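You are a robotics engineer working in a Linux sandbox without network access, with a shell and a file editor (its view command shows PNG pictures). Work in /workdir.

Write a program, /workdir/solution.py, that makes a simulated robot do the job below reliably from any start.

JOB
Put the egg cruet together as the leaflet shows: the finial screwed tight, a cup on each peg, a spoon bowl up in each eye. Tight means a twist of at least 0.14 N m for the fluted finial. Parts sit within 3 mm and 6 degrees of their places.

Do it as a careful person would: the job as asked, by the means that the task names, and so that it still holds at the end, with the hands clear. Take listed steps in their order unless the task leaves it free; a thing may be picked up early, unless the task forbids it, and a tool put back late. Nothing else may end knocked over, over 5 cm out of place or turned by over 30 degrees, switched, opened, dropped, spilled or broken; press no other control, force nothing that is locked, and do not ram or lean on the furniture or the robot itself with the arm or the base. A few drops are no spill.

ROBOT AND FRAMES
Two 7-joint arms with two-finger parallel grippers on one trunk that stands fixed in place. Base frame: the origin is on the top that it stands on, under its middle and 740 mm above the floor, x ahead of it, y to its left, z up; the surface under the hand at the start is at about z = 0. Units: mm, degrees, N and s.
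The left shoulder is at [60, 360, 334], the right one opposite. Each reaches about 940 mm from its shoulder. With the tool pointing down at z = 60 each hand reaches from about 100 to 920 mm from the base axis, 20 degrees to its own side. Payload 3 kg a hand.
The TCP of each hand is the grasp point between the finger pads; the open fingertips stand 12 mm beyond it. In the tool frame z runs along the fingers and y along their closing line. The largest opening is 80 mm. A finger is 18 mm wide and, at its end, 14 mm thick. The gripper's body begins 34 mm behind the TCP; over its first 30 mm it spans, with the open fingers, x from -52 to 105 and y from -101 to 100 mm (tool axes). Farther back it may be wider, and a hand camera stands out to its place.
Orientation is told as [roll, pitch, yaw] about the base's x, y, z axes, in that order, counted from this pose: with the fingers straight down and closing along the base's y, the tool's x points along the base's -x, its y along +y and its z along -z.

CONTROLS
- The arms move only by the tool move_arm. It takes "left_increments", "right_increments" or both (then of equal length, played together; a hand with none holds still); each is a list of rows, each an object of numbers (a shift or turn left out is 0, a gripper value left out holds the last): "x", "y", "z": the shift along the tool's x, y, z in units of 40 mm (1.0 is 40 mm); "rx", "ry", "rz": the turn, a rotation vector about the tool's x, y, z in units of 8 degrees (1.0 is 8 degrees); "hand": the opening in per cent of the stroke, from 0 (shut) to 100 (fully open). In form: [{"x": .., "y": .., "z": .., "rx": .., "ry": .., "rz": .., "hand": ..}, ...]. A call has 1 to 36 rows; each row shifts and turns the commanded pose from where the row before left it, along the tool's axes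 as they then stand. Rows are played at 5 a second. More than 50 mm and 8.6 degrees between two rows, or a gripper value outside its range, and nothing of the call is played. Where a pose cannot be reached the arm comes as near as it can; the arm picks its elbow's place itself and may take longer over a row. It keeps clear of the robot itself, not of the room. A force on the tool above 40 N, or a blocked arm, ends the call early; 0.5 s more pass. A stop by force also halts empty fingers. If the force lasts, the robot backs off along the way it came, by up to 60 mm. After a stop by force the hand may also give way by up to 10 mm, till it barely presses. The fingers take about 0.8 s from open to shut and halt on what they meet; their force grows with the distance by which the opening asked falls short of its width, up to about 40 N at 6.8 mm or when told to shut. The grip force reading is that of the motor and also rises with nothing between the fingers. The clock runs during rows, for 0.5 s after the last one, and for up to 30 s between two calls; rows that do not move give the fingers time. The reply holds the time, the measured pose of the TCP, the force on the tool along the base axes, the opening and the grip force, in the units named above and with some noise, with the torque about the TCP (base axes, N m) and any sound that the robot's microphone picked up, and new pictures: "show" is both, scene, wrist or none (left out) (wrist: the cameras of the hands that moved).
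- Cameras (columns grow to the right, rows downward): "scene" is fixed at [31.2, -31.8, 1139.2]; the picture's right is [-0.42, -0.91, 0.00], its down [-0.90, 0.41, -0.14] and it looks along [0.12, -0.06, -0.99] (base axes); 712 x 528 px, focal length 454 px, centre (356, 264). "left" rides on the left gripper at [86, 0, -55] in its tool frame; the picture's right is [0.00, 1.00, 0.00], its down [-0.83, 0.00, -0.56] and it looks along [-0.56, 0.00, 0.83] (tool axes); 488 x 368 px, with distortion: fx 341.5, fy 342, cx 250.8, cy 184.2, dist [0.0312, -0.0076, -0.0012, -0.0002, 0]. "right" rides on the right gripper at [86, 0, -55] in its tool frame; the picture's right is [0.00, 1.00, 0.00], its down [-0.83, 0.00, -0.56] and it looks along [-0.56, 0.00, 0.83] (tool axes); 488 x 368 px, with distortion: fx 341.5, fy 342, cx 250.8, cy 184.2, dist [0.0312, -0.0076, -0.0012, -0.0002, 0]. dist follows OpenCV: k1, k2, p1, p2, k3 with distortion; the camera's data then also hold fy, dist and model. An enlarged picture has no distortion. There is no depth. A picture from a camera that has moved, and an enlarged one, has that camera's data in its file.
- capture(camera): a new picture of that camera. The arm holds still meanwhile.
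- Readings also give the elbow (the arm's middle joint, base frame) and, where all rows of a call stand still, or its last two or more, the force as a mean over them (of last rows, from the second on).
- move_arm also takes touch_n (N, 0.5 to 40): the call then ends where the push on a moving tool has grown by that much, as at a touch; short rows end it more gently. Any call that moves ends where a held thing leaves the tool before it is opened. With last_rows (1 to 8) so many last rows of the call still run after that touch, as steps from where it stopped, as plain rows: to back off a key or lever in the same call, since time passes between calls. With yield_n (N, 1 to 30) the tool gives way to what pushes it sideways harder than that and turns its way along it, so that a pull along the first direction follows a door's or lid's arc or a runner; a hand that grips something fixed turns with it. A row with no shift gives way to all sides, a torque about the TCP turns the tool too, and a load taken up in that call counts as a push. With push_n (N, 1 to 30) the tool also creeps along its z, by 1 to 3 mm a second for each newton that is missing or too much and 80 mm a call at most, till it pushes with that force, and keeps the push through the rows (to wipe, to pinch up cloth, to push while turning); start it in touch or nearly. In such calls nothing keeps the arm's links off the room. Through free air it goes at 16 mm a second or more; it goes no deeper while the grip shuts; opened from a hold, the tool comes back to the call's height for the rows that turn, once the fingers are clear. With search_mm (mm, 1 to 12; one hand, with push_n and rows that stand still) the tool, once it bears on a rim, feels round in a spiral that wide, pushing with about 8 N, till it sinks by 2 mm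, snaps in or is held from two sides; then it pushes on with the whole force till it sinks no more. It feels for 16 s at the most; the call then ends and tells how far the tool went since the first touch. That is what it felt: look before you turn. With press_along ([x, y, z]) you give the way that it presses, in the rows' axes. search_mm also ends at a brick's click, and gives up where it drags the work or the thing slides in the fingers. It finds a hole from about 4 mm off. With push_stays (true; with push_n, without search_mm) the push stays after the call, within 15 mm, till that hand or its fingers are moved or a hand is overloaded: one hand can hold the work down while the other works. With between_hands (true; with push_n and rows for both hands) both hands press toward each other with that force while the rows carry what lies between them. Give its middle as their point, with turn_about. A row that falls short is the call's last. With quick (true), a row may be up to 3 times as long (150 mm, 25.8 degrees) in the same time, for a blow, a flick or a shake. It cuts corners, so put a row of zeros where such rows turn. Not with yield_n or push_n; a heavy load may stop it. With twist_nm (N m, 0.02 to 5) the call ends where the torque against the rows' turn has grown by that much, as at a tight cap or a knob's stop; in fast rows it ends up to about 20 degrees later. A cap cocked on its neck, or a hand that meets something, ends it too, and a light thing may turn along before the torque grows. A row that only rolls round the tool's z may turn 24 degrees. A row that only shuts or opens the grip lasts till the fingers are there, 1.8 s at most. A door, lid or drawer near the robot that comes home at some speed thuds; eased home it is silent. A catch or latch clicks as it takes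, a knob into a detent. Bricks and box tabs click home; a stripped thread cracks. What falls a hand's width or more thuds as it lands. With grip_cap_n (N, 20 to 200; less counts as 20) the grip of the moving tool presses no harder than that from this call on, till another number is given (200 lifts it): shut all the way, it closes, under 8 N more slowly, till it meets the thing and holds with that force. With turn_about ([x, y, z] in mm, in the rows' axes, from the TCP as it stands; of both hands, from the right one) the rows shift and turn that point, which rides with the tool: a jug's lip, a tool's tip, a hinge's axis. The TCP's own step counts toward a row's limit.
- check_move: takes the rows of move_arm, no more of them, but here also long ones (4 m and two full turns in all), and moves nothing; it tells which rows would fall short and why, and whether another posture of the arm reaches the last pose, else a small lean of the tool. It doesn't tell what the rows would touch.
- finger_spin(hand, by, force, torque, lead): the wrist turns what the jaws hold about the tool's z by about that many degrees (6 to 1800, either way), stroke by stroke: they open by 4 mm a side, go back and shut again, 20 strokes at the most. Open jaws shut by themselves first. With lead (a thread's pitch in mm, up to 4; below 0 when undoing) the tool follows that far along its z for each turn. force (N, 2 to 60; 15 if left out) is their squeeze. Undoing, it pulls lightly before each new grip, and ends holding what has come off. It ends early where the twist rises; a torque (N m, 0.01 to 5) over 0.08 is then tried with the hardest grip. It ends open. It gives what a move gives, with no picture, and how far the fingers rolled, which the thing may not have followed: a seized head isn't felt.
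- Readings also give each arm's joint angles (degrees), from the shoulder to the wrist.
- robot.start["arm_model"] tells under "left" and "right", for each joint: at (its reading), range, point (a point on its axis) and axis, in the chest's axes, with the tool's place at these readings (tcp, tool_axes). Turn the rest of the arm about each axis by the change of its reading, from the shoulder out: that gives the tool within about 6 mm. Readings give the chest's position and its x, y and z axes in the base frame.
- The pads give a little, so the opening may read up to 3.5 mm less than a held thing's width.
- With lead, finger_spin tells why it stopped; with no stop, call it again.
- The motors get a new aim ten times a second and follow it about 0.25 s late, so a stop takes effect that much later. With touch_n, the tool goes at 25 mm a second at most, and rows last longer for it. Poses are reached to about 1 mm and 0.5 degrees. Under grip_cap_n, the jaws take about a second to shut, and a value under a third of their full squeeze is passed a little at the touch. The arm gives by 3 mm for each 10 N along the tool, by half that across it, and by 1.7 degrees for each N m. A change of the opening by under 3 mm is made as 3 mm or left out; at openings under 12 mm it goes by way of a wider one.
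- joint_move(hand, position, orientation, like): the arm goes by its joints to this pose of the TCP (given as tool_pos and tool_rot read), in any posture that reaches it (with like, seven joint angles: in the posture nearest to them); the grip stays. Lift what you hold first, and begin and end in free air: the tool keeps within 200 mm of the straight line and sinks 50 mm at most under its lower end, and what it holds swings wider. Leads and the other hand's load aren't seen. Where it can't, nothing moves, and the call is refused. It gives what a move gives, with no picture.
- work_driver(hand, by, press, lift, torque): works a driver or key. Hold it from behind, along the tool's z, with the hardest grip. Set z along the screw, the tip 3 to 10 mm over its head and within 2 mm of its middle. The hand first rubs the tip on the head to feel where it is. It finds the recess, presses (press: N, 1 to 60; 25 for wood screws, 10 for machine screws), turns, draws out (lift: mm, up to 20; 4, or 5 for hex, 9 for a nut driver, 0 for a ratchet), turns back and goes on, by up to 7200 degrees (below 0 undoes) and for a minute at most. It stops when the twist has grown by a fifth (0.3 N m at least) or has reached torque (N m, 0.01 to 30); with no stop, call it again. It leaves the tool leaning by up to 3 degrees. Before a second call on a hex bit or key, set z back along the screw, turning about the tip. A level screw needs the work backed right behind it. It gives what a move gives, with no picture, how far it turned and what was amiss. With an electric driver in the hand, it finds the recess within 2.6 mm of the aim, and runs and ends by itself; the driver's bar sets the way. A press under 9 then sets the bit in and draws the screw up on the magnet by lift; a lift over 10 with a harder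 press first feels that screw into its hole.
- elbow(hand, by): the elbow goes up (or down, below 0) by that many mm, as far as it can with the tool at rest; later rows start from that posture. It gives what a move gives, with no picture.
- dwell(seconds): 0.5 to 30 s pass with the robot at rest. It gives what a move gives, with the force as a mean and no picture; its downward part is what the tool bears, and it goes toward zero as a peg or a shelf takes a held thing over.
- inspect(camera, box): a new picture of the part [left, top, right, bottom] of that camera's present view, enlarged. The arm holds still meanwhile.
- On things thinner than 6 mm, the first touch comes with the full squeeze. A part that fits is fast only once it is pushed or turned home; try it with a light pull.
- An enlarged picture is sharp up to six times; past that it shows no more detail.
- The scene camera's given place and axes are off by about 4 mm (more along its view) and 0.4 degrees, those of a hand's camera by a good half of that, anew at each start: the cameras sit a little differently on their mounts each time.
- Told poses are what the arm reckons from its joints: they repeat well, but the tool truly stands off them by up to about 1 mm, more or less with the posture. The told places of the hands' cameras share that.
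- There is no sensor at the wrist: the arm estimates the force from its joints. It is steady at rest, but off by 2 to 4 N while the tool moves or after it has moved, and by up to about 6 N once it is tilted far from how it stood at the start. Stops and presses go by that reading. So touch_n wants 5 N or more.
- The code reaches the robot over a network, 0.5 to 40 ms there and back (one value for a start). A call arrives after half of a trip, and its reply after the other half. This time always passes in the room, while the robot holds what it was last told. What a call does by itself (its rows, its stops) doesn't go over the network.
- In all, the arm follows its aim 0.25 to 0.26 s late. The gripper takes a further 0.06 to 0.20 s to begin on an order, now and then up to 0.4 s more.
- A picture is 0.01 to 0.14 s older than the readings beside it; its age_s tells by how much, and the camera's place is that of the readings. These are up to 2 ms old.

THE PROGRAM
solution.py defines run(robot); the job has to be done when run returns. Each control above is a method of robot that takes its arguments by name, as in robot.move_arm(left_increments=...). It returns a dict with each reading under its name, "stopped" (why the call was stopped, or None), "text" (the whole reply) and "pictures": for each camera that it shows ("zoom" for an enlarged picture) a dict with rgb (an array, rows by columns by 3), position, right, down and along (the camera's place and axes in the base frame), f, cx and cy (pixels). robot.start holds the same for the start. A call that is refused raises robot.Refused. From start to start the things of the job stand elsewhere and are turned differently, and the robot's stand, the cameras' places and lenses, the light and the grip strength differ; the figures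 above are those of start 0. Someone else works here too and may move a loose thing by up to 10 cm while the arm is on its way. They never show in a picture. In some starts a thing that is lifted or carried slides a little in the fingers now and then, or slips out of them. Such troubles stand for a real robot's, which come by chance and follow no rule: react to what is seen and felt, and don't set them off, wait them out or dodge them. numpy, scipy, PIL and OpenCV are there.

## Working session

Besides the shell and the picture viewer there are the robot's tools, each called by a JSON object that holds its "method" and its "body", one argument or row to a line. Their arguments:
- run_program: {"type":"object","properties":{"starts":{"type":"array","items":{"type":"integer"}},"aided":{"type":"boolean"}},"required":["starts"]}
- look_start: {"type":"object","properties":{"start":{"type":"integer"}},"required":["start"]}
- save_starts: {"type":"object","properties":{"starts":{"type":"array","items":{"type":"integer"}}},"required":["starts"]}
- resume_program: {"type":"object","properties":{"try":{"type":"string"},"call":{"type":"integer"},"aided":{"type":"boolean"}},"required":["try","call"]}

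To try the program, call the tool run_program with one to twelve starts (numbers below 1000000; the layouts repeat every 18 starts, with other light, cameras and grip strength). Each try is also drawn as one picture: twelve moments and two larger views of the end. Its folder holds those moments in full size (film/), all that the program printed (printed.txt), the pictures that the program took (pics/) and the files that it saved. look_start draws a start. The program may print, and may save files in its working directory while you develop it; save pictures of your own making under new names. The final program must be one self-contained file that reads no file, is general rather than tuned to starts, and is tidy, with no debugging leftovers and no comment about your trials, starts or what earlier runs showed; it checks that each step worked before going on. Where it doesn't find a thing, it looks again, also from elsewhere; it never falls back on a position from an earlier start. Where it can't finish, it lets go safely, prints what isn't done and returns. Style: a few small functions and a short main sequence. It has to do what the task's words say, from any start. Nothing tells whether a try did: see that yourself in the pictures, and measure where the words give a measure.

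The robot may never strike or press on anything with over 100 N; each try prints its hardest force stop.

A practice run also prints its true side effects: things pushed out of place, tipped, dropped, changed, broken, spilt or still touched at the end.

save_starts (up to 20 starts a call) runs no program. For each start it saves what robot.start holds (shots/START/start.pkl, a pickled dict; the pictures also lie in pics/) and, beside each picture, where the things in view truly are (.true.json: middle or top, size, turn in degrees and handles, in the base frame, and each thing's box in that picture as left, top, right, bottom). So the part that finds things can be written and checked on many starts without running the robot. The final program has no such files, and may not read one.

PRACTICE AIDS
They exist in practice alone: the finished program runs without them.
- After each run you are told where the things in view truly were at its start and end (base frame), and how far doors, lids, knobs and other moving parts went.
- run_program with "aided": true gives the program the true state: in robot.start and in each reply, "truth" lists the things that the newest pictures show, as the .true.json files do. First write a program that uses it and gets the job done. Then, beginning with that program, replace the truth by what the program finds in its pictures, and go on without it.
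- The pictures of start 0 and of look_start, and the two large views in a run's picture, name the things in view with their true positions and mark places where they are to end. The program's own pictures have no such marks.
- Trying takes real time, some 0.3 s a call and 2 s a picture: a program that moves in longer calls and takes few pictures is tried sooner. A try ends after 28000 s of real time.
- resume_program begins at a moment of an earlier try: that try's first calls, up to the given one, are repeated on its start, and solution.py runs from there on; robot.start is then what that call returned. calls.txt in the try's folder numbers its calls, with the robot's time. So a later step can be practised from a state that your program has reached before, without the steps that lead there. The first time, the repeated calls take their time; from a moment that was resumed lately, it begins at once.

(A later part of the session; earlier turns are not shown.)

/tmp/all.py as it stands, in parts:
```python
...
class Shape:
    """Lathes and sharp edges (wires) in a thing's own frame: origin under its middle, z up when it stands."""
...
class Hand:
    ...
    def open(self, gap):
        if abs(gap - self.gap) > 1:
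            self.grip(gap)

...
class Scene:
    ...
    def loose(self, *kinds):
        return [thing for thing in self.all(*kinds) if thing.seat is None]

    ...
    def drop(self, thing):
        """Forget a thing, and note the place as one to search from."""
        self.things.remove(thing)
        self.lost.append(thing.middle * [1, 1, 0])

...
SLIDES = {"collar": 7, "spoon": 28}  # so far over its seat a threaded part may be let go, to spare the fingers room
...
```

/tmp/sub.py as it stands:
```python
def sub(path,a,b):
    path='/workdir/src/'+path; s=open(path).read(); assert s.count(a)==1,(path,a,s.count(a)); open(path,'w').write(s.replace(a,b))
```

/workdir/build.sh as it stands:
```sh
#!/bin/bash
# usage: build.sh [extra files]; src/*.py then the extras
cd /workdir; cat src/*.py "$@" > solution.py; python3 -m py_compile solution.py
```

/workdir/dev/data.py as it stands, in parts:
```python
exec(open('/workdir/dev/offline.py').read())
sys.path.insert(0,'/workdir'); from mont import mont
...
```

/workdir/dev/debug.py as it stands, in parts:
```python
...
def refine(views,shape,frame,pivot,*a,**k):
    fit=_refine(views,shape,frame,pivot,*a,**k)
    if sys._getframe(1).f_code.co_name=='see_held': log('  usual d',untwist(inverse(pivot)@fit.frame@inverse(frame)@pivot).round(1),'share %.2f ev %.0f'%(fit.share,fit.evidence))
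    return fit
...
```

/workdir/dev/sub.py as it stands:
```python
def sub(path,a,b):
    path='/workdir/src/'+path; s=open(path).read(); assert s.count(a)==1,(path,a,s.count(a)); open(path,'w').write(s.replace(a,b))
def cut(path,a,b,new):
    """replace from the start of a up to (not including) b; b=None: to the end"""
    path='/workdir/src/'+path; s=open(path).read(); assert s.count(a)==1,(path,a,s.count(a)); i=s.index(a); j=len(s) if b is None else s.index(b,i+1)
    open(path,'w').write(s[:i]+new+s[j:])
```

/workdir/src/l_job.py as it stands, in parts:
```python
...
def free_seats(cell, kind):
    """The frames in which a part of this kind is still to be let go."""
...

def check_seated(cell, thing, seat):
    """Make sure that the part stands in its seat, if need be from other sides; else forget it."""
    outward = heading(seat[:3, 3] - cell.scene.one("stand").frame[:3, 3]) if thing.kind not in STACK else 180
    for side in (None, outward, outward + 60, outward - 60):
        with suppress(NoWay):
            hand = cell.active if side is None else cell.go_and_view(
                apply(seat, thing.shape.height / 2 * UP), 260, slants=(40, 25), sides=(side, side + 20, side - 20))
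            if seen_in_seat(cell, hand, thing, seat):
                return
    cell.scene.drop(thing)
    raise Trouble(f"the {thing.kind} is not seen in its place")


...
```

```bash
cd /workdir && python3 - <<'EOF'
import sys; sys.path.insert(0,'/workdir/dev')
from sub import *
sub('l_job.py','''    check_seated(cell, thing, seat)


def persist''','''    check_seated(cell, thing, seat)
    if not free_seats(cell, kind):
        for mistaken in cell.scene.loose(kind):
            cell.scene.drop(mistaken)


def persist''')
import pickle
o=sum([pickle.load(open('/tmp/r%d.pkl'%i,'rb')) for i in ()],[])
EOF
sed -i "s/if sys._getframe(1).f_code.co_name=='see_held'/if sys._getframe(1).f_code.co_name=='see_held'/" dev/debug.py; ./build.sh dev/debug.py
```

```text
(no output)
```

{"method": "run_program", "body": {
  "starts": [106,91,81,83,87]
}}

```text
start 106: the program ran to its end; ended at 1481 s after 791 calls; force stops 0; side effects: none; picture: runs/037_start106/film.png
truly, at the start (base frame, mm): spoon rest middle [450.0, 40.0, 24.0], turned -90.0 degrees; cream column middle [502.0, -253.0, 29.0], turned -71.0 degrees; spoon carrier middle [433.0, -321.0, 17.0], turned -180.0 degrees; plated egg cup middle [155.0, -4.0, 19.0], turned 87.0 degrees; egg spoon middle [254.0, -365.0, 65.0], turned -90.0 degrees; egg spoon middle [254.0, -415.0, 65.0], turned -90.0 degrees; plated egg cup middle [395.0, 182.0, 36.0], turned -179.0 degrees; egg spoon middle [254.0, -465.0, 65.0], turned -90.0 degrees; plated egg cup middle [365.0, 263.0, 36.0], turned 27.0 degrees; egg spoon middle [314.0, -366.0, 65.0], turned -90.0 degrees; plated egg cup middle [479.0, 210.0, 36.0], turned -84.0 degrees; egg spoon middle [314.0, -415.0, 65.0], turned -90.0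 degrees; plated egg cup middle [451.0, 330.0, 19.0], turned 174.0 degrees; egg spoon middle [314.0, -465.0, 65.0], turned -90.0 degrees; fluted finial middle [501.0, -32.0, 22.0], turned 144.0 degrees; cruet leaflet middle [630.0, -120.0, 133.0], turned -90.0 degrees
truly, at the end (base frame, mm): spoon rest middle [355.0, -120.0, 40.0], turned -60.0 degrees; cream column middle [356.0, -121.0, 75.0], turned 159.0 degrees; spoon carrier middle [356.0, -120.0, 103.0], turned -92.0 degrees; plated egg cup middle [290.0, -158.0, 52.0], turned -36.0 degrees; egg spoon middle [340.0, -146.0, 101.0], turned -30.0 degrees; plated egg cup middle [421.0, -83.0, 52.0], turned 141.0 degrees; egg spoon middle [370.0, -147.0, 101.0], turned 30.0 degrees; plated egg cup middle [355.0, -195.0, 52.0], turned 152.0 degrees; egg spoon middle [326.0, -120.0, 101.0], turned -90.0 degrees; plated egg cup middle [421.0, -158.0, 52.0], turned -17.0 degrees; egg spoon middle [385.0, -122.0, 101.0], turned 90.0 degrees; plated egg cup middle [290.0, -82.0, 52.0], turned -99.0 degrees; egg spoon middle [372.0, -95.0, 101.0], turned 150.0 degrees; plated egg cup middle [355.0, -45.0, 52.0], turned -96.0 degrees; egg spoon middle [341.0, -94.0, 101.0], turned -149.0 degrees; fluted finial middle [355.0, -120.0, 146.0], turned 76.0 degrees

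start 91: the program ran to its end; ended at 2207 s after 1243 calls; force stops 0; side effects: none; picture: runs/037_start91/film.png
truly, at the start (base frame, mm): spoon rest middle [450.0, 40.0, 24.0], turned -90.0 degrees; cream column middle [320.0, 46.0, 29.0], turned -151.0 degrees; spoon carrier middle [446.0, -324.0, 17.0], turned -72.0 degrees; plated egg cup middle [246.0, 224.0, 36.0], turned -100.0 degrees; egg spoon middle [254.0, -365.0, 65.0], turned -90.0 degrees; egg spoon middle [254.0, -415.0, 65.0], turned -90.0 degrees; plated egg cup middle [366.0, 123.0, 36.0], turned 175.0 degrees; egg spoon middle [254.0, -465.0, 65.0], turned -90.0 degrees; plated egg cup middle [331.0, 237.0, 36.0], turned 89.0 degrees; egg spoon middle [314.0, -366.0, 65.0], turned -90.0 degrees; plated egg cup middle [482.0, 263.0, 36.0], turned -47.0 degrees; egg spoon middle [314.0, -415.0, 65.0], turned -90.0 degrees; plated egg cup middle [400.0, 323.0, 18.0], turned -1.0 degrees; egg spoon middle [314.0, -465.0, 65.0], turned -90.0 degrees; fluted finial middle [355.0, -280.0, 29.0], turned -90.0 degrees; cruet leaflet middle [628.0, -97.0, 133.0], turned -88.0 degrees
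truly, at the end (base frame, mm): spoon rest middle [355.0, -120.0, 40.0], turned -60.0 degrees; cream column middle [355.0, -120.0, 75.0], turned -61.0 degrees; spoon carrier middle [356.0, -120.0, 103.0], turned 29.0 degrees; black collar middle [355.0, -120.0, 118.0], turned 141.0 degrees; plated egg cup middle [290.0, -158.0, 52.0], turned 109.0 degrees; egg spoon middle [369.0, -200.0, 31.0], turned 28.0 degrees; plated egg cup middle [289.0, -83.0, 52.0], turned -122.0 degrees; egg spoon middle [369.0, -146.0, 101.0], turned 30.0 degrees; plated egg cup middle [421.0, -159.0, 52.0], turned 113.0 degrees; egg spoon middle [326.0, -119.0, 101.0], turned -90.0 degrees; plated egg cup middle [355.0, -196.0, 52.0], turned 45.0 degrees; egg spoon middle [371.0, -95.0, 101.0], turned 150.0 degrees; plated egg cup middle [421.0, -83.0, 52.0], turned -63.0 degrees; egg spoon middle [385.0, -120.0, 101.0], turned 90.0 degrees; plated egg cup middle [355.0, -45.0, 52.0], turned 121.0 degrees; egg spoon middle [341.0, -93.0, 101.0], turned -150.0 degrees
Trying anew: the cup is not where it was seen
Trying anew: the spoon is not seen in its place
Trying anew: no loose spoon was found
Trying anew: no loose spoon was found
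Trying anew: no loose spoon was found
Trying anew: no loose spoon was found
Trying anew: no loose spoon was found
Trying anew: no loose spoon was found
Trying anew: no loose spoon was found
Giving up: no loose spoon was found. Not done: spoon.

start 81: the program ran to its end; ended at 1188 s after 640 calls; force stops 0; side effects: none; picture: runs/037_start81/film.png
truly, at the start (base frame, mm): spoon rest middle [471.0, 58.0, 24.0], turned 162.0 degrees; cream column middle [381.0, 39.0, 29.0], turned -19.0 degrees; spoon carrier middle [439.0, -284.0, 17.0], turned -135.0 degrees; black collar middle [236.0, 78.0, 16.0], turned -84.0 degrees; plated egg cup middle [229.0, 276.0, 36.0], turned 178.0 degrees; egg spoon middle [254.0, -365.0, 65.0], turned -90.0 degrees; plated egg cup middle [142.0, 157.0, 27.0], turned -148.0 degrees; egg spoon middle [254.0, -415.0, 65.0], turned -90.0 degrees; plated egg cup middle [331.0, 150.0, 36.0], turned 2.0 degrees; egg spoon middle [254.0, -465.0, 65.0], turned -90.0 degrees; plated egg cup middle [420.0, 322.0, 19.0], turned 25.0 degrees; egg spoon middle [314.0, -366.0, 65.0], turned -90.0 degrees; plated egg cup middle [312.0, 55.0, 36.0], turned -175.0 degrees; egg spoon middle [314.0, -415.0, 65.0], turned -90.0 degrees; plated egg cup middle [354.0, 278.0, 36.0], turned 79.0 degrees; egg spoon middle [314.0, -465.0, 65.0], turned -90.0 degrees
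truly, at the end (base frame, mm): spoon rest middle [355.0, -119.0, 40.0], turned 105.0 degrees; cream column middle [381.0, 39.0, 29.0], turned -19.0 degrees; spoon carrier middle [439.0, -284.0, 17.0], turned -135.0 degrees; black collar middle [236.0, 78.0, 16.0], turned -84.0 degrees; plated egg cup middle [229.0, 276.0, 36.0], turned 178.0 degrees; egg spoon middle [254.0, -365.0, 65.0], turned -90.0 degrees; plated egg cup middle [142.0, 157.0, 27.0], turned -148.0 degrees; egg spoon middle [254.0, -415.0, 65.0], turned -90.0 degrees; plated egg cup middle [331.0, 150.0, 36.0], turned 2.0 degrees; egg spoon middle [254.0, -465.0, 65.0], turned -90.0 degrees; plated egg cup middle [420.0, 322.0, 19.0], turned 25.0 degrees; egg spoon middle [314.0, -366.0, 65.0], turned -90.0 degrees; plated egg cup middle [312.0, 55.0, 36.0], turned -175.0 degrees; egg spoon middle [314.0, -415.0, 65.0], turned -90.0 degrees; plated egg cup middle [354.0, 278.0, 36.0], turned 79.0 degrees; egg spoon middle [314.0, -465.0, 65.0], turned -90.0 degrees
Trying anew: the rest is not seen in its place
Trying anew: no loose rest was found
Trying anew: no loose rest was found
Trying anew: no loose rest was found
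Trying anew: no loose rest was found
Trying anew: no loose rest was found
Trying anew: no loose rest was found
Giving up: no loose rest was found. Not done: rest, column, carrier, collar, finial, tightening, cup, cup, cup, cup, cup, cup, spoon, spoon, spoon, spoon, spoon, spoon.

start 83: the program ran to its end; ended at 1457 s after 795 calls; force stops 0; side effects: none; picture: runs/037_start83/film.png
truly, at the start (base frame, mm): spoon rest middle [450.0, 140.0, 24.0], turned -90.0 degrees; cream column middle [327.0, 188.0, 29.0], turned -159.0 degrees; spoon carrier middle [450.0, -180.0, 17.0], turned -90.0 degrees; black collar middle [268.0, 375.0, 16.0], turned -136.0 degrees; plated egg cup middle [219.0, 159.0, 36.0], turned 39.0 degrees; egg spoon middle [254.0, -265.0, 65.0], turned -90.0 degrees; plated egg cup middle [136.0, 104.0, 27.0], turned 3.0 degrees; egg spoon middle [254.0, -315.0, 65.0], turned -90.0 degrees; plated egg cup middle [357.0, 295.0, 36.0], turned -148.0 degrees; egg spoon middle [254.0, -365.0, 65.0], turned -90.0 degrees; plated egg cup middle [549.0, 306.0, 19.0], turned 91.0 degrees; egg spoon middle [314.0, -266.0, 65.0], turned -90.0 degrees; plated egg cup middle [440.0, 235.0, 36.0], turned -90.0 degrees; egg spoon middle [314.0, -315.0, 65.0], turned -90.0 degrees; plated egg cup middle [459.0, 336.0, 36.0], turned 172.0 degrees; egg spoon middle [314.0, -365.0, 65.0], turned -90.0 degrees
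truly, at the end (base frame, mm): spoon rest middle [355.0, -20.0, 40.0], turned -61.0 degrees; cream column middle [355.0, -20.0, 75.0], turned -158.0 degrees; spoon carrier middle [355.0, -20.0, 103.0], turned 33.0 degrees; black collar middle [355.0, -20.0, 118.0], turned 123.0 degrees; plated egg cup middle [289.0, -58.0, 52.0], turned -165.0 degrees; egg spoon middle [371.0, -45.0, 101.0], turned 29.0 degrees; plated egg cup middle [289.0, 17.0, 52.0], turned -132.0 degrees; egg spoon middle [325.0, -22.0, 101.0], turned -91.0 degrees; plated egg cup middle [355.0, 57.0, 52.0], turned -74.0 degrees; egg spoon middle [342.0, -46.0, 101.0], turned -31.0 degrees; plated egg cup middle [356.0, -96.0, 52.0], turned 153.0 degrees; egg spoon middle [368.0, 7.0, 101.0], turned 148.0 degrees; plated egg cup middle [421.0, 17.0, 52.0], turned -90.0 degrees; egg spoon middle [385.0, -18.0, 101.0], turned 88.0 degrees; plated egg cup middle [420.0, -59.0, 52.0], turned 142.0 degrees; egg spoon middle [338.0, 5.0, 101.0], turned -151.0 degrees
Trying anew: the right hand did not get through: stopped in row 11 (right hand): the held thing left the tool; the commanded pose is now the measured one

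start 87: the program ran to its end; ended at 1582 s after 865 calls; force stops 0; side effects: none; picture: runs/037_start87/film.png
truly, at the start (base frame, mm): spoon rest middle [450.0, 240.0, 24.0], turned -90.0 degrees; cream column middle [321.0, 215.0, 29.0], turned -36.0 degrees; spoon carrier middle [466.0, -106.0, 17.0], turned -76.0 degrees; black collar middle [115.0, 207.0, 7.0], turned -137.0 degrees; plated egg cup middle [258.0, 522.0, 18.0], turned -4.0 degrees; egg spoon middle [254.0, -165.0, 65.0], turned -90.0 degrees; plated egg cup middle [231.0, 312.0, 36.0], turned 177.0 degrees; egg spoon middle [254.0, -215.0, 65.0], turned -90.0 degrees; plated egg cup middle [318.0, 306.0, 36.0], turned -93.0 degrees; egg spoon middle [254.0, -265.0, 65.0], turned -90.0 degrees; plated egg cup middle [497.0, 525.0, 19.0], turned 90.0 degrees; egg spoon middle [314.0, -166.0, 65.0], turned -90.0 degrees; plated egg cup middle [426.0, 317.0, 36.0], turned -163.0 degrees; egg spoon middle [314.0, -215.0, 65.0], turned -90.0 degrees; plated egg cup middle [471.0, 408.0, 36.0], turned -177.0 degrees; egg spoon middle [314.0, -265.0, 65.0], turned -90.0 degrees
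truly, at the end (base frame, mm): spoon rest middle [355.0, 80.0, 40.0], turned -60.0 degrees; cream column middle [355.0, 81.0, 75.0], turned 76.0 degrees; spoon carrier middle [355.0, 80.0, 103.0], turned 150.0 degrees; black collar middle [355.0, 80.0, 118.0], turned -135.0 degrees; plated egg cup middle [420.0, 41.0, 52.0], turned 45.0 degrees; egg spoon middle [369.0, 54.0, 101.0], turned 31.0 degrees; plated egg cup middle [290.0, 118.0, 52.0], turned -20.0 degrees; egg spoon middle [326.0, 80.0, 101.0], turned -90.0 degrees; plated egg cup middle [356.0, 156.0, 52.0], turned -18.0 degrees; egg spoon middle [340.0, 55.0, 101.0], turned -31.0 degrees; plated egg cup middle [355.0, 5.0, 52.0], turned 135.0 degrees; egg spoon middle [369.0, 106.0, 101.0], turned 151.0 degrees; plated egg cup middle [289.0, 42.0, 52.0], turned 106.0 degrees; egg spoon middle [384.0, 81.0, 101.0], turned 90.0 degrees; plated egg cup middle [421.0, 117.0, 52.0], turned 153.0 degrees; egg spoon middle [340.0, 105.0, 101.0], turned -146.0 degrees
Trying anew: the right hand did not get through: stopped in row 6 (right hand): the held thing left the tool; the commanded pose is now the measured one
```

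```bash
cd /workdir; grep -B9 "rest is not seen" runs/037_start81/log.txt | cut -c1-150; echo; grep -B22 "spoon is not seen" runs/037_start91/log.txt | cut -c1-150; grep -h "seen_in_seat rest" runs/03[3-7]*/log.txt | sed 's/.*share //; s/ ev.*//; s/ shown /\//' | tr '\n' ' '; grep -B3 -A4 "left the tool" runs/037_start8[37]/log.txt | grep -v usual| cut -c15-190
```

```text
[125 250s] take gap 17.3 cpu 0
[130 256s]   usual d [-0.5 -0.  -0.   0.  -0.6  0. ] share 0.35 ev -0
[130 256s]   see_held rest d [-0.8 -0.1  0.6  0.2 -1.2  0.2] share 0.38 shown 0.59 ev 9 (354.6 -119.6 153.0) ln 1.2
[134 266s] lower True dz -2.3 cpu 0
[138 272s]   seen_in_seat rest d [-1.  -0.2 -0.7 -0.  -0.1  0. ] share 0.32 shown 0.75 ev -12 (354.6 -121.1 24.8) ln 0.1
[142 278s]   seen_in_seat rest d [-0.4  0.2 -0.6  0.2 -0.   0. ] share 0.36 shown 1.00 ev 6 (354.5 -120.3 24.9) ln 0.2
[147 287s]   seen_in_seat rest d [-0.   0.6 -0.3 -0.1 -0.  -0. ] share 0.32 shown 1.00 ev -15 (354.4 -119.8 25.2) ln 0.1
[152 295s]   seen_in_seat rest d [ 0.1  0.6 -0.3 -0.1 -0.2  0. ] share 0.28 shown 1.00 ev -33 (354.4 -119.7 25.2) ln 0.3
[152 295s] drop [('rest', [355.0, -120.0, 40.0])] cpu 0
[152 295s] !! Trying anew: the rest is not seen in its place

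[664 1267s]   see_held spoon d [ 2.1  0.2 -1.4  0.6 -0.7  0.2] share 0.77 shown 0.82 ev 29 (340.0 -94.6 101.0) ln 0.7
[664 1267s]   way_to_socket eye d [ 0.5 -0.1  0.  -0.  -0.  -0. ] share 0.78 shown 0.57 ev 27 (340.4 -94.0 95.5) ln 0.0
[664 1267s] way_to_socket [ 0.21 -0.52] cpu 1
[669 1274s]   seen_in_seat bowl d [-0.2 -0.1  0.  -3.1 -0.6  0.4] share 0.82 shown 1.00 ev 29 (337.2 -96.0 45.6) ln 3.2
[674 1282s] choose_plan spoon [ 254. -365.   64.] right cost 1.8 | (256 -364 108) yaw 0 tilt 51 -> (368 -143 173) yaw 120 tilt 51 cpu 1
[676 1284s]   sees bowl d [ 0.4 -0.   0.   0.5 -1.7  0.4] share 0.85 shown 1.00 ev 31 (254.8 -364.8 9.0) ln 1.7
[682 1294s] take gap 17.9 cpu 0
[687 1301s]   usual d [-0.3 -0.  -0.4  0.6 -0.1  0.2] share 0.50 ev 9
[687 1301s]   see_held spoon d [-4.4  0.   0.6 -6.3 -5.   2.4] share 0.73 shown 0.81 ev 19 (362.1 -138.7 123.9) ln 5.4
[691 1306s]   usual d [-0.  0.  0. -0. -0.  0.] share 0.71 ev 18
[691 1306s]   see_held spoon d [-3.4 -0.3  2.2  0.   0.1  1.5] share 0.81 shown 0.85 ev 25 (372.4 -144.6 113.5) ln 1.4
[691 1306s]   way_to_socket eye d [ 0.9  1.6  0.  -0.  -0.   0. ] share 0.33 shown 0.14 ev -0 (370.9 -144.2 95.5) ln 0.0
[691 1306s] way_to_socket [-0.21  0.25] cpu 1
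[693 1308s]   usual d [-0.  0.  0. -0. -0.  0.] share 0.70 ev 18
[693 1308s]   see_held spoon d [-3.3 -0.2  2.1  0.2  0.2  1.5] share 0.85 shown 0.84 ev 26 (372.7 -144.3 94.1) ln 1.6
[693 1308s]   way_to_socket eye d [-1.2 -0.3 -0.   0.   0.   0. ] share 0.34 shown 0.23 ev -0 (368.8 -146.1 95.5) ln 0.0
[693 1308s] way_to_socket [-0.15 -0.01] cpu 1
[698 1316s]   seen_in_seat bowl d [ 0.2  0.5 -0.   1.4 -4.3 12.6] share 0.37 shown 1.00 ev 1 (365.7 -143.2 45.6) ln 4.6
[703 1324s]   seen_in_seat bowl d [ 1.6  0.9  0.1 -1.9  5.6 -7.2] share 0.31 shown 1.00 ev -4 (372.6 -149.1 45.9) ln 5.9
[707 1332s]   seen_in_seat bowl d [-2.   2.8  0.  -1.1  4.  12.2] share 0.25 shown 1.00 ev -9 (371.9 -151.5 45.7) ln 4.2
[711 1340s]   seen_in_seat bowl d [-1.1  0.8 -0.1 -2.3  1.5 -3.6] share 0.32 shown 1.00 ev -2 (372.5 -147.4 45.5) ln 2.7
[711 1340s] drop [('spoon', [370.0, -146.0, 101.0])] cpu 0
[711 1340s] !! Trying anew: the spoon is not seen in its place
0.46/0.77 0.45/0.74 0.49/0.78 0.46/0.75 0.48/0.77 0.47/0.79 0.41/0.75 0.51/0.73 0.44/0.79 0.47/0.77 0.46/0.74 0.48/0.72 0.41/0.79 0.49/0.77 0.45/0.79 0.53/0.78 0.54/0.74 0.32/0.75 0.36/1.00 0.32/1.00 0.28/1.00 0.41/0.75 0.49/0.74 0.48/0.76 83/log.txt-[438 850s] choose_plan cup [219. 160.  36.] right cost 0.4 | (220 160 60) yaw 14 tilt 44 -> (289 19 76) yaw 119 tilt 45 cpu 1
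83/log.txt-[440 851s]   sees cup d [ 0.2 -1.4  0.1  0.   0.  -0. ] share 0.91 shown 1.00 ev 182 (218.8 158.4 9.1) ln 0.0
83/log.txt-[448 863s] take gap 42.7 cpu 0
83/log.txt:[450 866s]   * move_arm row 11 (right hand): the held thing left the tool;   [248.7, 61.6, 112.5] F [-0.9, -2.0, -3.0] gap 30.4
83/log.txt:[450 866s] !! Trying anew: the right hand did not get through: stopped in row 11 (right hand): the held thing left the tool; the commanded pose is now the measured o
83/log.txt-[453 871s] drop [('cup', [250.0, 62.0, 89.0])] cpu 0
83/log.txt-[458 876s] identify [236.  62.] -> ('cup', [230.4, 38.0, 28.6], 82) cpu 2
83/log.txt-[472 905s] choose_plan cup [137. 104.  27.] left cost 1.3 | (138 103 51) yaw -14 tilt 44 -> (288 16 76) yaw -150 tilt 45 cpu 2
83/log.txt-[474 906s]   sees cup d [-1.6  0.8 -0.   0.   0.   0. ] share 0.90 shown 1.00 ev 179 (134.9 105.2 -0.1) ln 0.0

87/log.txt-[541 1048s] choose_plan cup [232. 312.  36.] right cost 1.5 | (233 312 60) yaw 0 tilt 45 -> (287 117 76) yaw 179 tilt 45 cpu 2
87/log.txt-[543 1050s]   sees cup d [-2.2  0.6  0.   0.   0.   0. ] share 0.90 shown 1.00 ev 179 (229.4 312.7 9.0) ln 0.0
87/log.txt-[550 1060s] take gap 41.6 cpu 0
87/log.txt:[552 1063s]   * move_arm row 6 (right hand): the held thing left the tool;   [238.1, 300.6, 181.6] F [-4.0, 1.1, 0.7] gap 20.6
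87/log.txt:[552 1063s] !! Trying anew: the right hand did not get through: stopped in row 6 (right hand): the held thing left the tool; the commanded pose is now the measured o
87/log.txt-[555 1067s] drop [('cup', [237.0, 302.0, 158.0])] cpu 0
87/log.txt-[560 1070s] identify [239. 295.] -> ('cup', [261.4, 283.8, 28.5], 84) cpu 2
87/log.txt-[564 1076s] choose_plan none cpu 2
87/log.txt-[573 1125s] choose_plan cup [261. 284.  29.] left cost 3.4 | (279 268 38) yaw -39 tilt 31 -> (340 425 60) yaw -135 tilt -52 cpu 2
```

```bash
cd /workdir && wc -l src/* && cat build.sh
```

```text
   84 src/a_head.py
   86 src/b_shape.py
   85 src/c_parts.py
  115 src/d_view.py
  105 src/e_fit.py
  224 src/f_arm.py
   88 src/g_scene.py
  197 src/h_plan.py
   86 src/i_find.py
  174 src/j_cell.py
  172 src/k_hands.py
  205 src/l_job.py
 1621 total
#!/bin/bash
# usage: build.sh [extra files]; src/*.py then the extras
cd /workdir; cat src/*.py "$@" > solution.py; python3 -m py_compile solution.py
```

```bash
cd /workdir && cat src/a_head.py src/b_shape.py src/c_parts.py
```

```text
"""Assemble the egg cruet: rest, column, carrier, collar, finial, six cups, six spoons.

Things are found by matching the outlines of their shapes to the edges in the hand cameras' pictures.
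Grasps and arm postures are chosen against a model of what was seen. Poses are 4 x 4 matrices, lengths mm.
"""
from contextlib import suppress
from functools import partial
from itertools import islice, product, takewhile

import cv2
import numpy as np
from scipy.optimize import least_squares
from scipy.spatial import ConvexHull, cKDTree
from scipy.spatial.transform import Rotation

UP = np.array([0.0, 0.0, 1.0])


class Trouble(Exception):
    """A step did not work; it may be tried anew."""


class NoWay(Trouble):
    """An arm has no free way to a pose, and has not moved."""


# ---------------------------------------------------------------- poses

def pose(position=(0, 0, 0), rotation=np.eye(3)):
    result = np.eye(4)
    result[:3, :3], result[:3, 3] = rotation, position
    return result


def turn(axis, degrees):
    return pose(rotation=Rotation.from_euler(axis, degrees, degrees=True).as_matrix())


def shift(x=0.0, y=0.0, z=0.0):
    return pose((x, y, z))


def raised(frame, height):
    return shift(z=height) @ frame


def twist(vector):
    """The pose of a shift (mm) and a rotation vector (degrees)."""
    return pose(vector[:3], Rotation.from_rotvec(vector[3:], degrees=True).as_matrix())


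def untwist(frame):
    return np.r_[frame[:3, 3], Rotation.from_matrix(frame[:3, :3]).as_rotvec(degrees=True)]


def inverse(frame):
    return pose(-frame[:3, :3].T @ frame[:3, 3], frame[:3, :3].T)


def apply(frame, points):
    return np.asarray(points, float) @ frame[:3, :3].T + frame[:3, 3]


def unit(vectors):
    return vectors / (np.linalg.norm(vectors, axis=-1, keepdims=True) + 1e-12)


def heading(vector):
    return np.degrees(np.arctan2(vector[1], vector[0]))


def lean(frame):
    """Degrees between a frame's z and the vertical."""
    return np.degrees(np.arccos(np.clip(frame[2, 2], -1, 1)))


def wrap(degrees, period=360.0):
    return (degrees + period / 2) % period - period / 2


def apart(a, b):
    return np.linalg.norm(a[:3, 3] - b[:3, 3])


# ---------------------------------------------------------------- shapes

def spread(corners, spacing):
    """Evenly spaced points and directions along a polyline."""
    points, directions = [], []
    for a, b in zip(corners[:-1], corners[1:]):
        count = max(1, round(np.linalg.norm(b - a) / spacing))
        points.append(a + (np.arange(count)[:, None] + 0.5) / count * (b - a))
        directions.append(np.tile(unit(b - a), (count, 1)))
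    return np.vstack(points), np.vstack(directions)


def ring(radius, spacing):
    """Unit vectors toward evenly spaced points on a level circle."""
    angles = np.linspace(0, 2 * np.pi, max(8, round(2 * np.pi * radius / spacing)), endpoint=False)
    return np.c_[np.cos(angles), np.sin(angles), 0 * angles]


class Lathe:
    """A solid of revolution about the z of its place, which may stretch it; its profile runs counter-clockwise."""
    CELL = 0.2

    def __init__(self, profile, place=np.eye(4), smooth=(), faint=()):
        self.profile, self.place, self.smooth, self.faint = np.array(profile, float), place, smooth, faint
        cells = np.round((self.profile + [0, 2]) / self.CELL).astype(np.int32)
        solid = np.zeros(cells.max(0)[::-1] + 8, np.uint8)
        cv2.fillPoly(solid, [cells], 1)
        self.solid, self.inward = cv2.erode(solid, np.ones((5, 5), np.uint8)) > 0, np.linalg.inv(place)

    def contains(self, points):
        x, y, z = np.moveaxis(apply(self.inward, points), -1, 0)
        rows = np.clip((z + 2) / self.CELL + 0.5, 0, self.solid.shape[0] - 1).astype(int)
        return self.solid[rows, np.minimum(np.hypot(x, y) / self.CELL + 0.5, self.solid.shape[1] - 1).astype(int)]

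    def skin(self, spacing):
        levels = np.vstack([self.profile, spread(self.profile, spacing)[0]])
        return apply(self.place, np.vstack([radius * ring(radius, spacing) + height * UP for radius, height in levels]))

    def edges(self, eye, spacing):
        """Its creases and its silhouette; smooth creases show only as part of that, and faint ones count less."""
        eye, sides, edges = apply(self.inward, eye), np.roll(self.profile, -1, 0) - self.profile, []
        for index, (radius, height) in enumerate(self.profile):
            outward = ring(radius, spacing * (3 if index in self.faint else 1))
            facing = [dz * (outward @ eye - radius) > dr * (eye[2] - height) for dr, dz in sides[[index - 1, index]]]
            outward = outward[((facing[0] != facing[1]) | (index not in self.smooth)) & (radius > 0)]
            edges.append((radius * outward + height * UP, np.cross(UP, outward)))
        for (r0, z0), (r1, z1) in zip(self.profile[:-1], self.profile[1:]):
            if z1 - z0 > 0.5:
                cosine = (r0 + (r1 - r0) / (z1 - z0) * (eye[2] - z0)) / (np.hypot(*eye[:2]) + 1e-9)
                for side in (-1, 1) if abs(cosine) < 0.98 else ():
                    angle = np.arctan2(eye[1], eye[0]) + side * np.arccos(cosine)
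                    out = np.array([np.cos(angle), np.sin(angle), 0])
                    edges.append(spread(np.array([r0 * out + z0 * UP, r1 * out + z1 * UP]), spacing))
        return [(apply(self.place, points), unit(directions @ self.place[:3, :3].T)) for points, directions in edges]


class Shape:
    """Lathes and sharp edges (wires) in a thing's own frame: origin under its middle, z up when it stands."""

    def __init__(self, lathes=(), wires=(), spacing=1.0, faces=(), pieces=None):
        self.lathes, self.wires, self.spacing = lathes, [np.array(w, float) for w in wires], spacing
        self.skin = np.vstack([*(lathe.skin(5) for lathe in lathes), *(spread(w, 5)[0] for w in self.wires), *faces])
        self.hull = self.skin[ConvexHull(self.skin, qhull_options="QJ").vertices]
        self.pieces = pieces or [lathe.skin(5) for lathe in lathes] + self.wires
        self.looks = [self]
        self.height, self.radius = self.hull[:, 2].max(), np.hypot(*self.hull[:, :2].T).max()

    def contains(self, points):
        inside = np.zeros(points.shape[:-1], bool)
        for lathe in self.lathes:
            inside |= lathe.contains(points)
        return inside

    def outline(self, eye, coarseness=1.0):
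        """Points and directions of the edges that the shape does not hide from the eye, evenly spaced as seen."""
        spacing = self.spacing * coarseness
        edges = [edge for lathe in self.lathes for edge in lathe.edges(eye, spacing)]
        edges += [spread(wire, spacing) for wire in self.wires]
        points, directions = (np.vstack(column) for column in zip(*edges))
        rays = unit(eye - points)
        seen = np.diff(np.floor(np.cumsum(np.sqrt(np.abs(1 - (rays * directions).sum(1) ** 2)))), prepend=0) > 0
        steps = np.arange(0.8, np.hypot(self.height, 2 * self.radius) if self.lathes else 0, 1.5)
        seen[seen] = ~self.contains(points[seen, None] + steps[:, None] * rays[seen, None]).any(1)
        return points[seen], directions[seen]


def tube(bore, radius, height, place=np.eye(4)):
    return Lathe([(bore, 1.2), (bore + 1.2, 0), (radius, 0), (radius, height), (bore + 1.2, height),
                  (bore, height - 1.2)], place)


def pin(radius, foot, top, place=np.eye(4)):
    return Lathe([(0, foot), (radius, foot), (radius, top - 1), (radius - 1, top), (0, top)], place, smooth=(2,))


def rectangle(x0, x1, y0, y1, z):
    return [(x0, y0, z), (x1, y0, z), (x1, y1, z), (x0, y1, z), (x0, y0, z)]


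def spoon_from(height):
    """The spoon above that height; its hollow faces -x."""
    oval = shift(-1.1, 0, 97) @ turn("y", 90) @ np.diag([1.44, 1, 1, 1])
    return Shape([Lathe([(0, height), (2.35, height), (2.35, 84), (0, 84)], smooth=(2,), faint=(1,) if height else ()),
                  Lathe([(0, 0), (9.7, 0), (8, 2.2), (4.4, 3.7), (0, 4.3)], oval, smooth=(2, 3))], spacing=0.7)


def fluted_finial():
    """The finial; its twelve lobes may be turned any way, so it has several looks."""
    body = Lathe([(0, 15), (4, 15), (4, 0), (9.45, 0), (9.45, 14), (12.6, 14), (12.6, 27), (2, 40), (0, 40)],
                 smooth=(1, 4, 5, 6), faint=(5, 6))
    angles = np.linspace(0, 2 * np.pi, 97)[:, None]
    lobes = np.hstack([np.cos(angles), np.sin(angles), 0 * angles]) * (12.35 - 0.55 * np.cos(12 * angles))
    looks = [Shape([body], [apply(turn("z", spin), lobes) + z * UP for z in (14, 27)], 0.7) for spin in range(0, 30, 6)]
    looks[0].looks = looks
    return looks[0]


def tray_rim(azimuth):
    """The corners of a piece of the tray's rim."""
    return np.vstack([apply(turn("z", azimuth + end), [(99, 0, 20), (107, 0, 20), (107, 0, 0)]) for end in (0, 15)])


def leaflet_line(*corners):
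    """A line on the leaflet's face, given as (sideways, share of the way up)."""
    return [(135 * up, side, 265 * up) for side, up in corners]


def leaflet_faces():
    """Points on the front and on both ends of the wedge that bears the leaflet."""
    ups = np.linspace(0, 1, 30)
    front = [leaflet_line(*[(side, up) for side in range(-210, 211, 10)]) for up in ups]
    return front + [np.linspace((135 * up, side, 265 * up), (195 - 60 * up, side, 265 * up), int(21 - 20 * up))
                    for up in ups for side in (-210, 210)]


BOARD_TOP, BOARD_HALF, RACK_TOP = 9.0, (150, 400), 35.0
TRAY_FLOOR, PEG_TOP, ROD_TOP, DISH_FLOOR = 16.5, 31.7, 128.0, 20.0
PEGS = [turn("z", 30 + 60 * k) @ shift(x=75) for k in range(6)]
EYES = [turn("z", 60 * k) @ shift(x=30) for k in range(6)]
PINS = [pin(3.85, TRAY_FLOOR, ROD_TOP)] + [pin(3.25, TRAY_FLOOR, PEG_TOP, peg) for peg in PEGS]
RACKS = [(-111, -91, -360, -230), (-51, -31, -360, -230)]
COUNTS = {"rest": 1, "column": 1, "carrier": 1, "collar": 1, "finial": 1, "cup": 6, "spoon": 6}
RACK_HOLES = [shift(x, y) for x in (-41, -101) for y in (-245, -295, -345)]
SHAPES = {
    "stand": Shape([Lathe([(0, 10.4), (106, 10.4), (106, 20.5), (99.6, 20.5), (99.6, TRAY_FLOOR),
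                           (0, TRAY_FLOOR)]), *PINS],
                   spacing=1.5, pieces=[tray_rim(k) for k in range(0, 360, 15)] + [p.skin(5) for p in PINS]),
    "rest": Shape([Lathe([(4.4, 1.3), (5.7, 0), (16, 0), (16, 5), (9, 5), (9, 17), (38.85, 17), (38.85, 25), (36.1, 25),
                          (36.1, DISH_FLOOR), (9.3, DISH_FLOOR), (9.3, 30), (4.4, 30)],
                         smooth=(1, 4, 5, 6, 10), faint=(8, 9, 11))]),
    "column": Shape([Lathe([(4.4, 1.1), (5.5, 0), (9.4, 0), (9.4, 4), (7.9, 7.5), (11.6, 14), (11.6, 26), (7.9, 32.5),
                            (9.4, 36), (9.4, 40), (5.5, 40), (4.4, 38.9)], smooth=range(1, 11))], spacing=0.7),
    "carrier": Shape([tube(4.4, 9.4, 16), *[tube(2.8, 5.6, 16, eye) for eye in EYES]],
                     [apply(eye, [(-20, y, 12), (-6, y, 12)]) for eye in EYES for y in (-2, 2)]),
    "collar": Shape([tube(4.4, 9.4, 14)], spacing=0.5),
    "finial": fluted_finial(),
    "cup": Shape([Lathe([(0, 17), (4.2, 17), (4.2, 1.5), (5.7, 0), (16, 0), (16, 4), (7.4, 4), (7.4, 18), (13.5, 23),
                         (20.5, 35), (22, 54), (19.3, 54), (18.1, 35.5), (10.9, 26.2), (0, 26.2)],
                        smooth=(1, 9, 12))]),
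    "spoon": spoon_from(0),
    "bowl": spoon_from(68),
    "eye": Shape([tube(2.8, 5.6, 16)], spacing=0.4),
    "hole": Shape(wires=[3 * ring(3, 0.8)], spacing=0.4),
    "board": Shape(wires=[rectangle(-150, 150, -400, 400, 0), *[rectangle(*rack, RACK_TOP) for rack in RACKS]],
                   spacing=5, pieces=[rectangle(*rack, 0) + rectangle(*rack, RACK_TOP) for rack in RACKS]),
    "leaflet": Shape(wires=[leaflet_line((-210, 0), (210, 0), (210, 1), (-210, 1), (-210, 0))], spacing=5,
                     faces=leaflet_faces(),
                     pieces=[rectangle(0, 195, -210, 210, 0) + leaflet_line((-210, 1), (210, 1))]),
}
```

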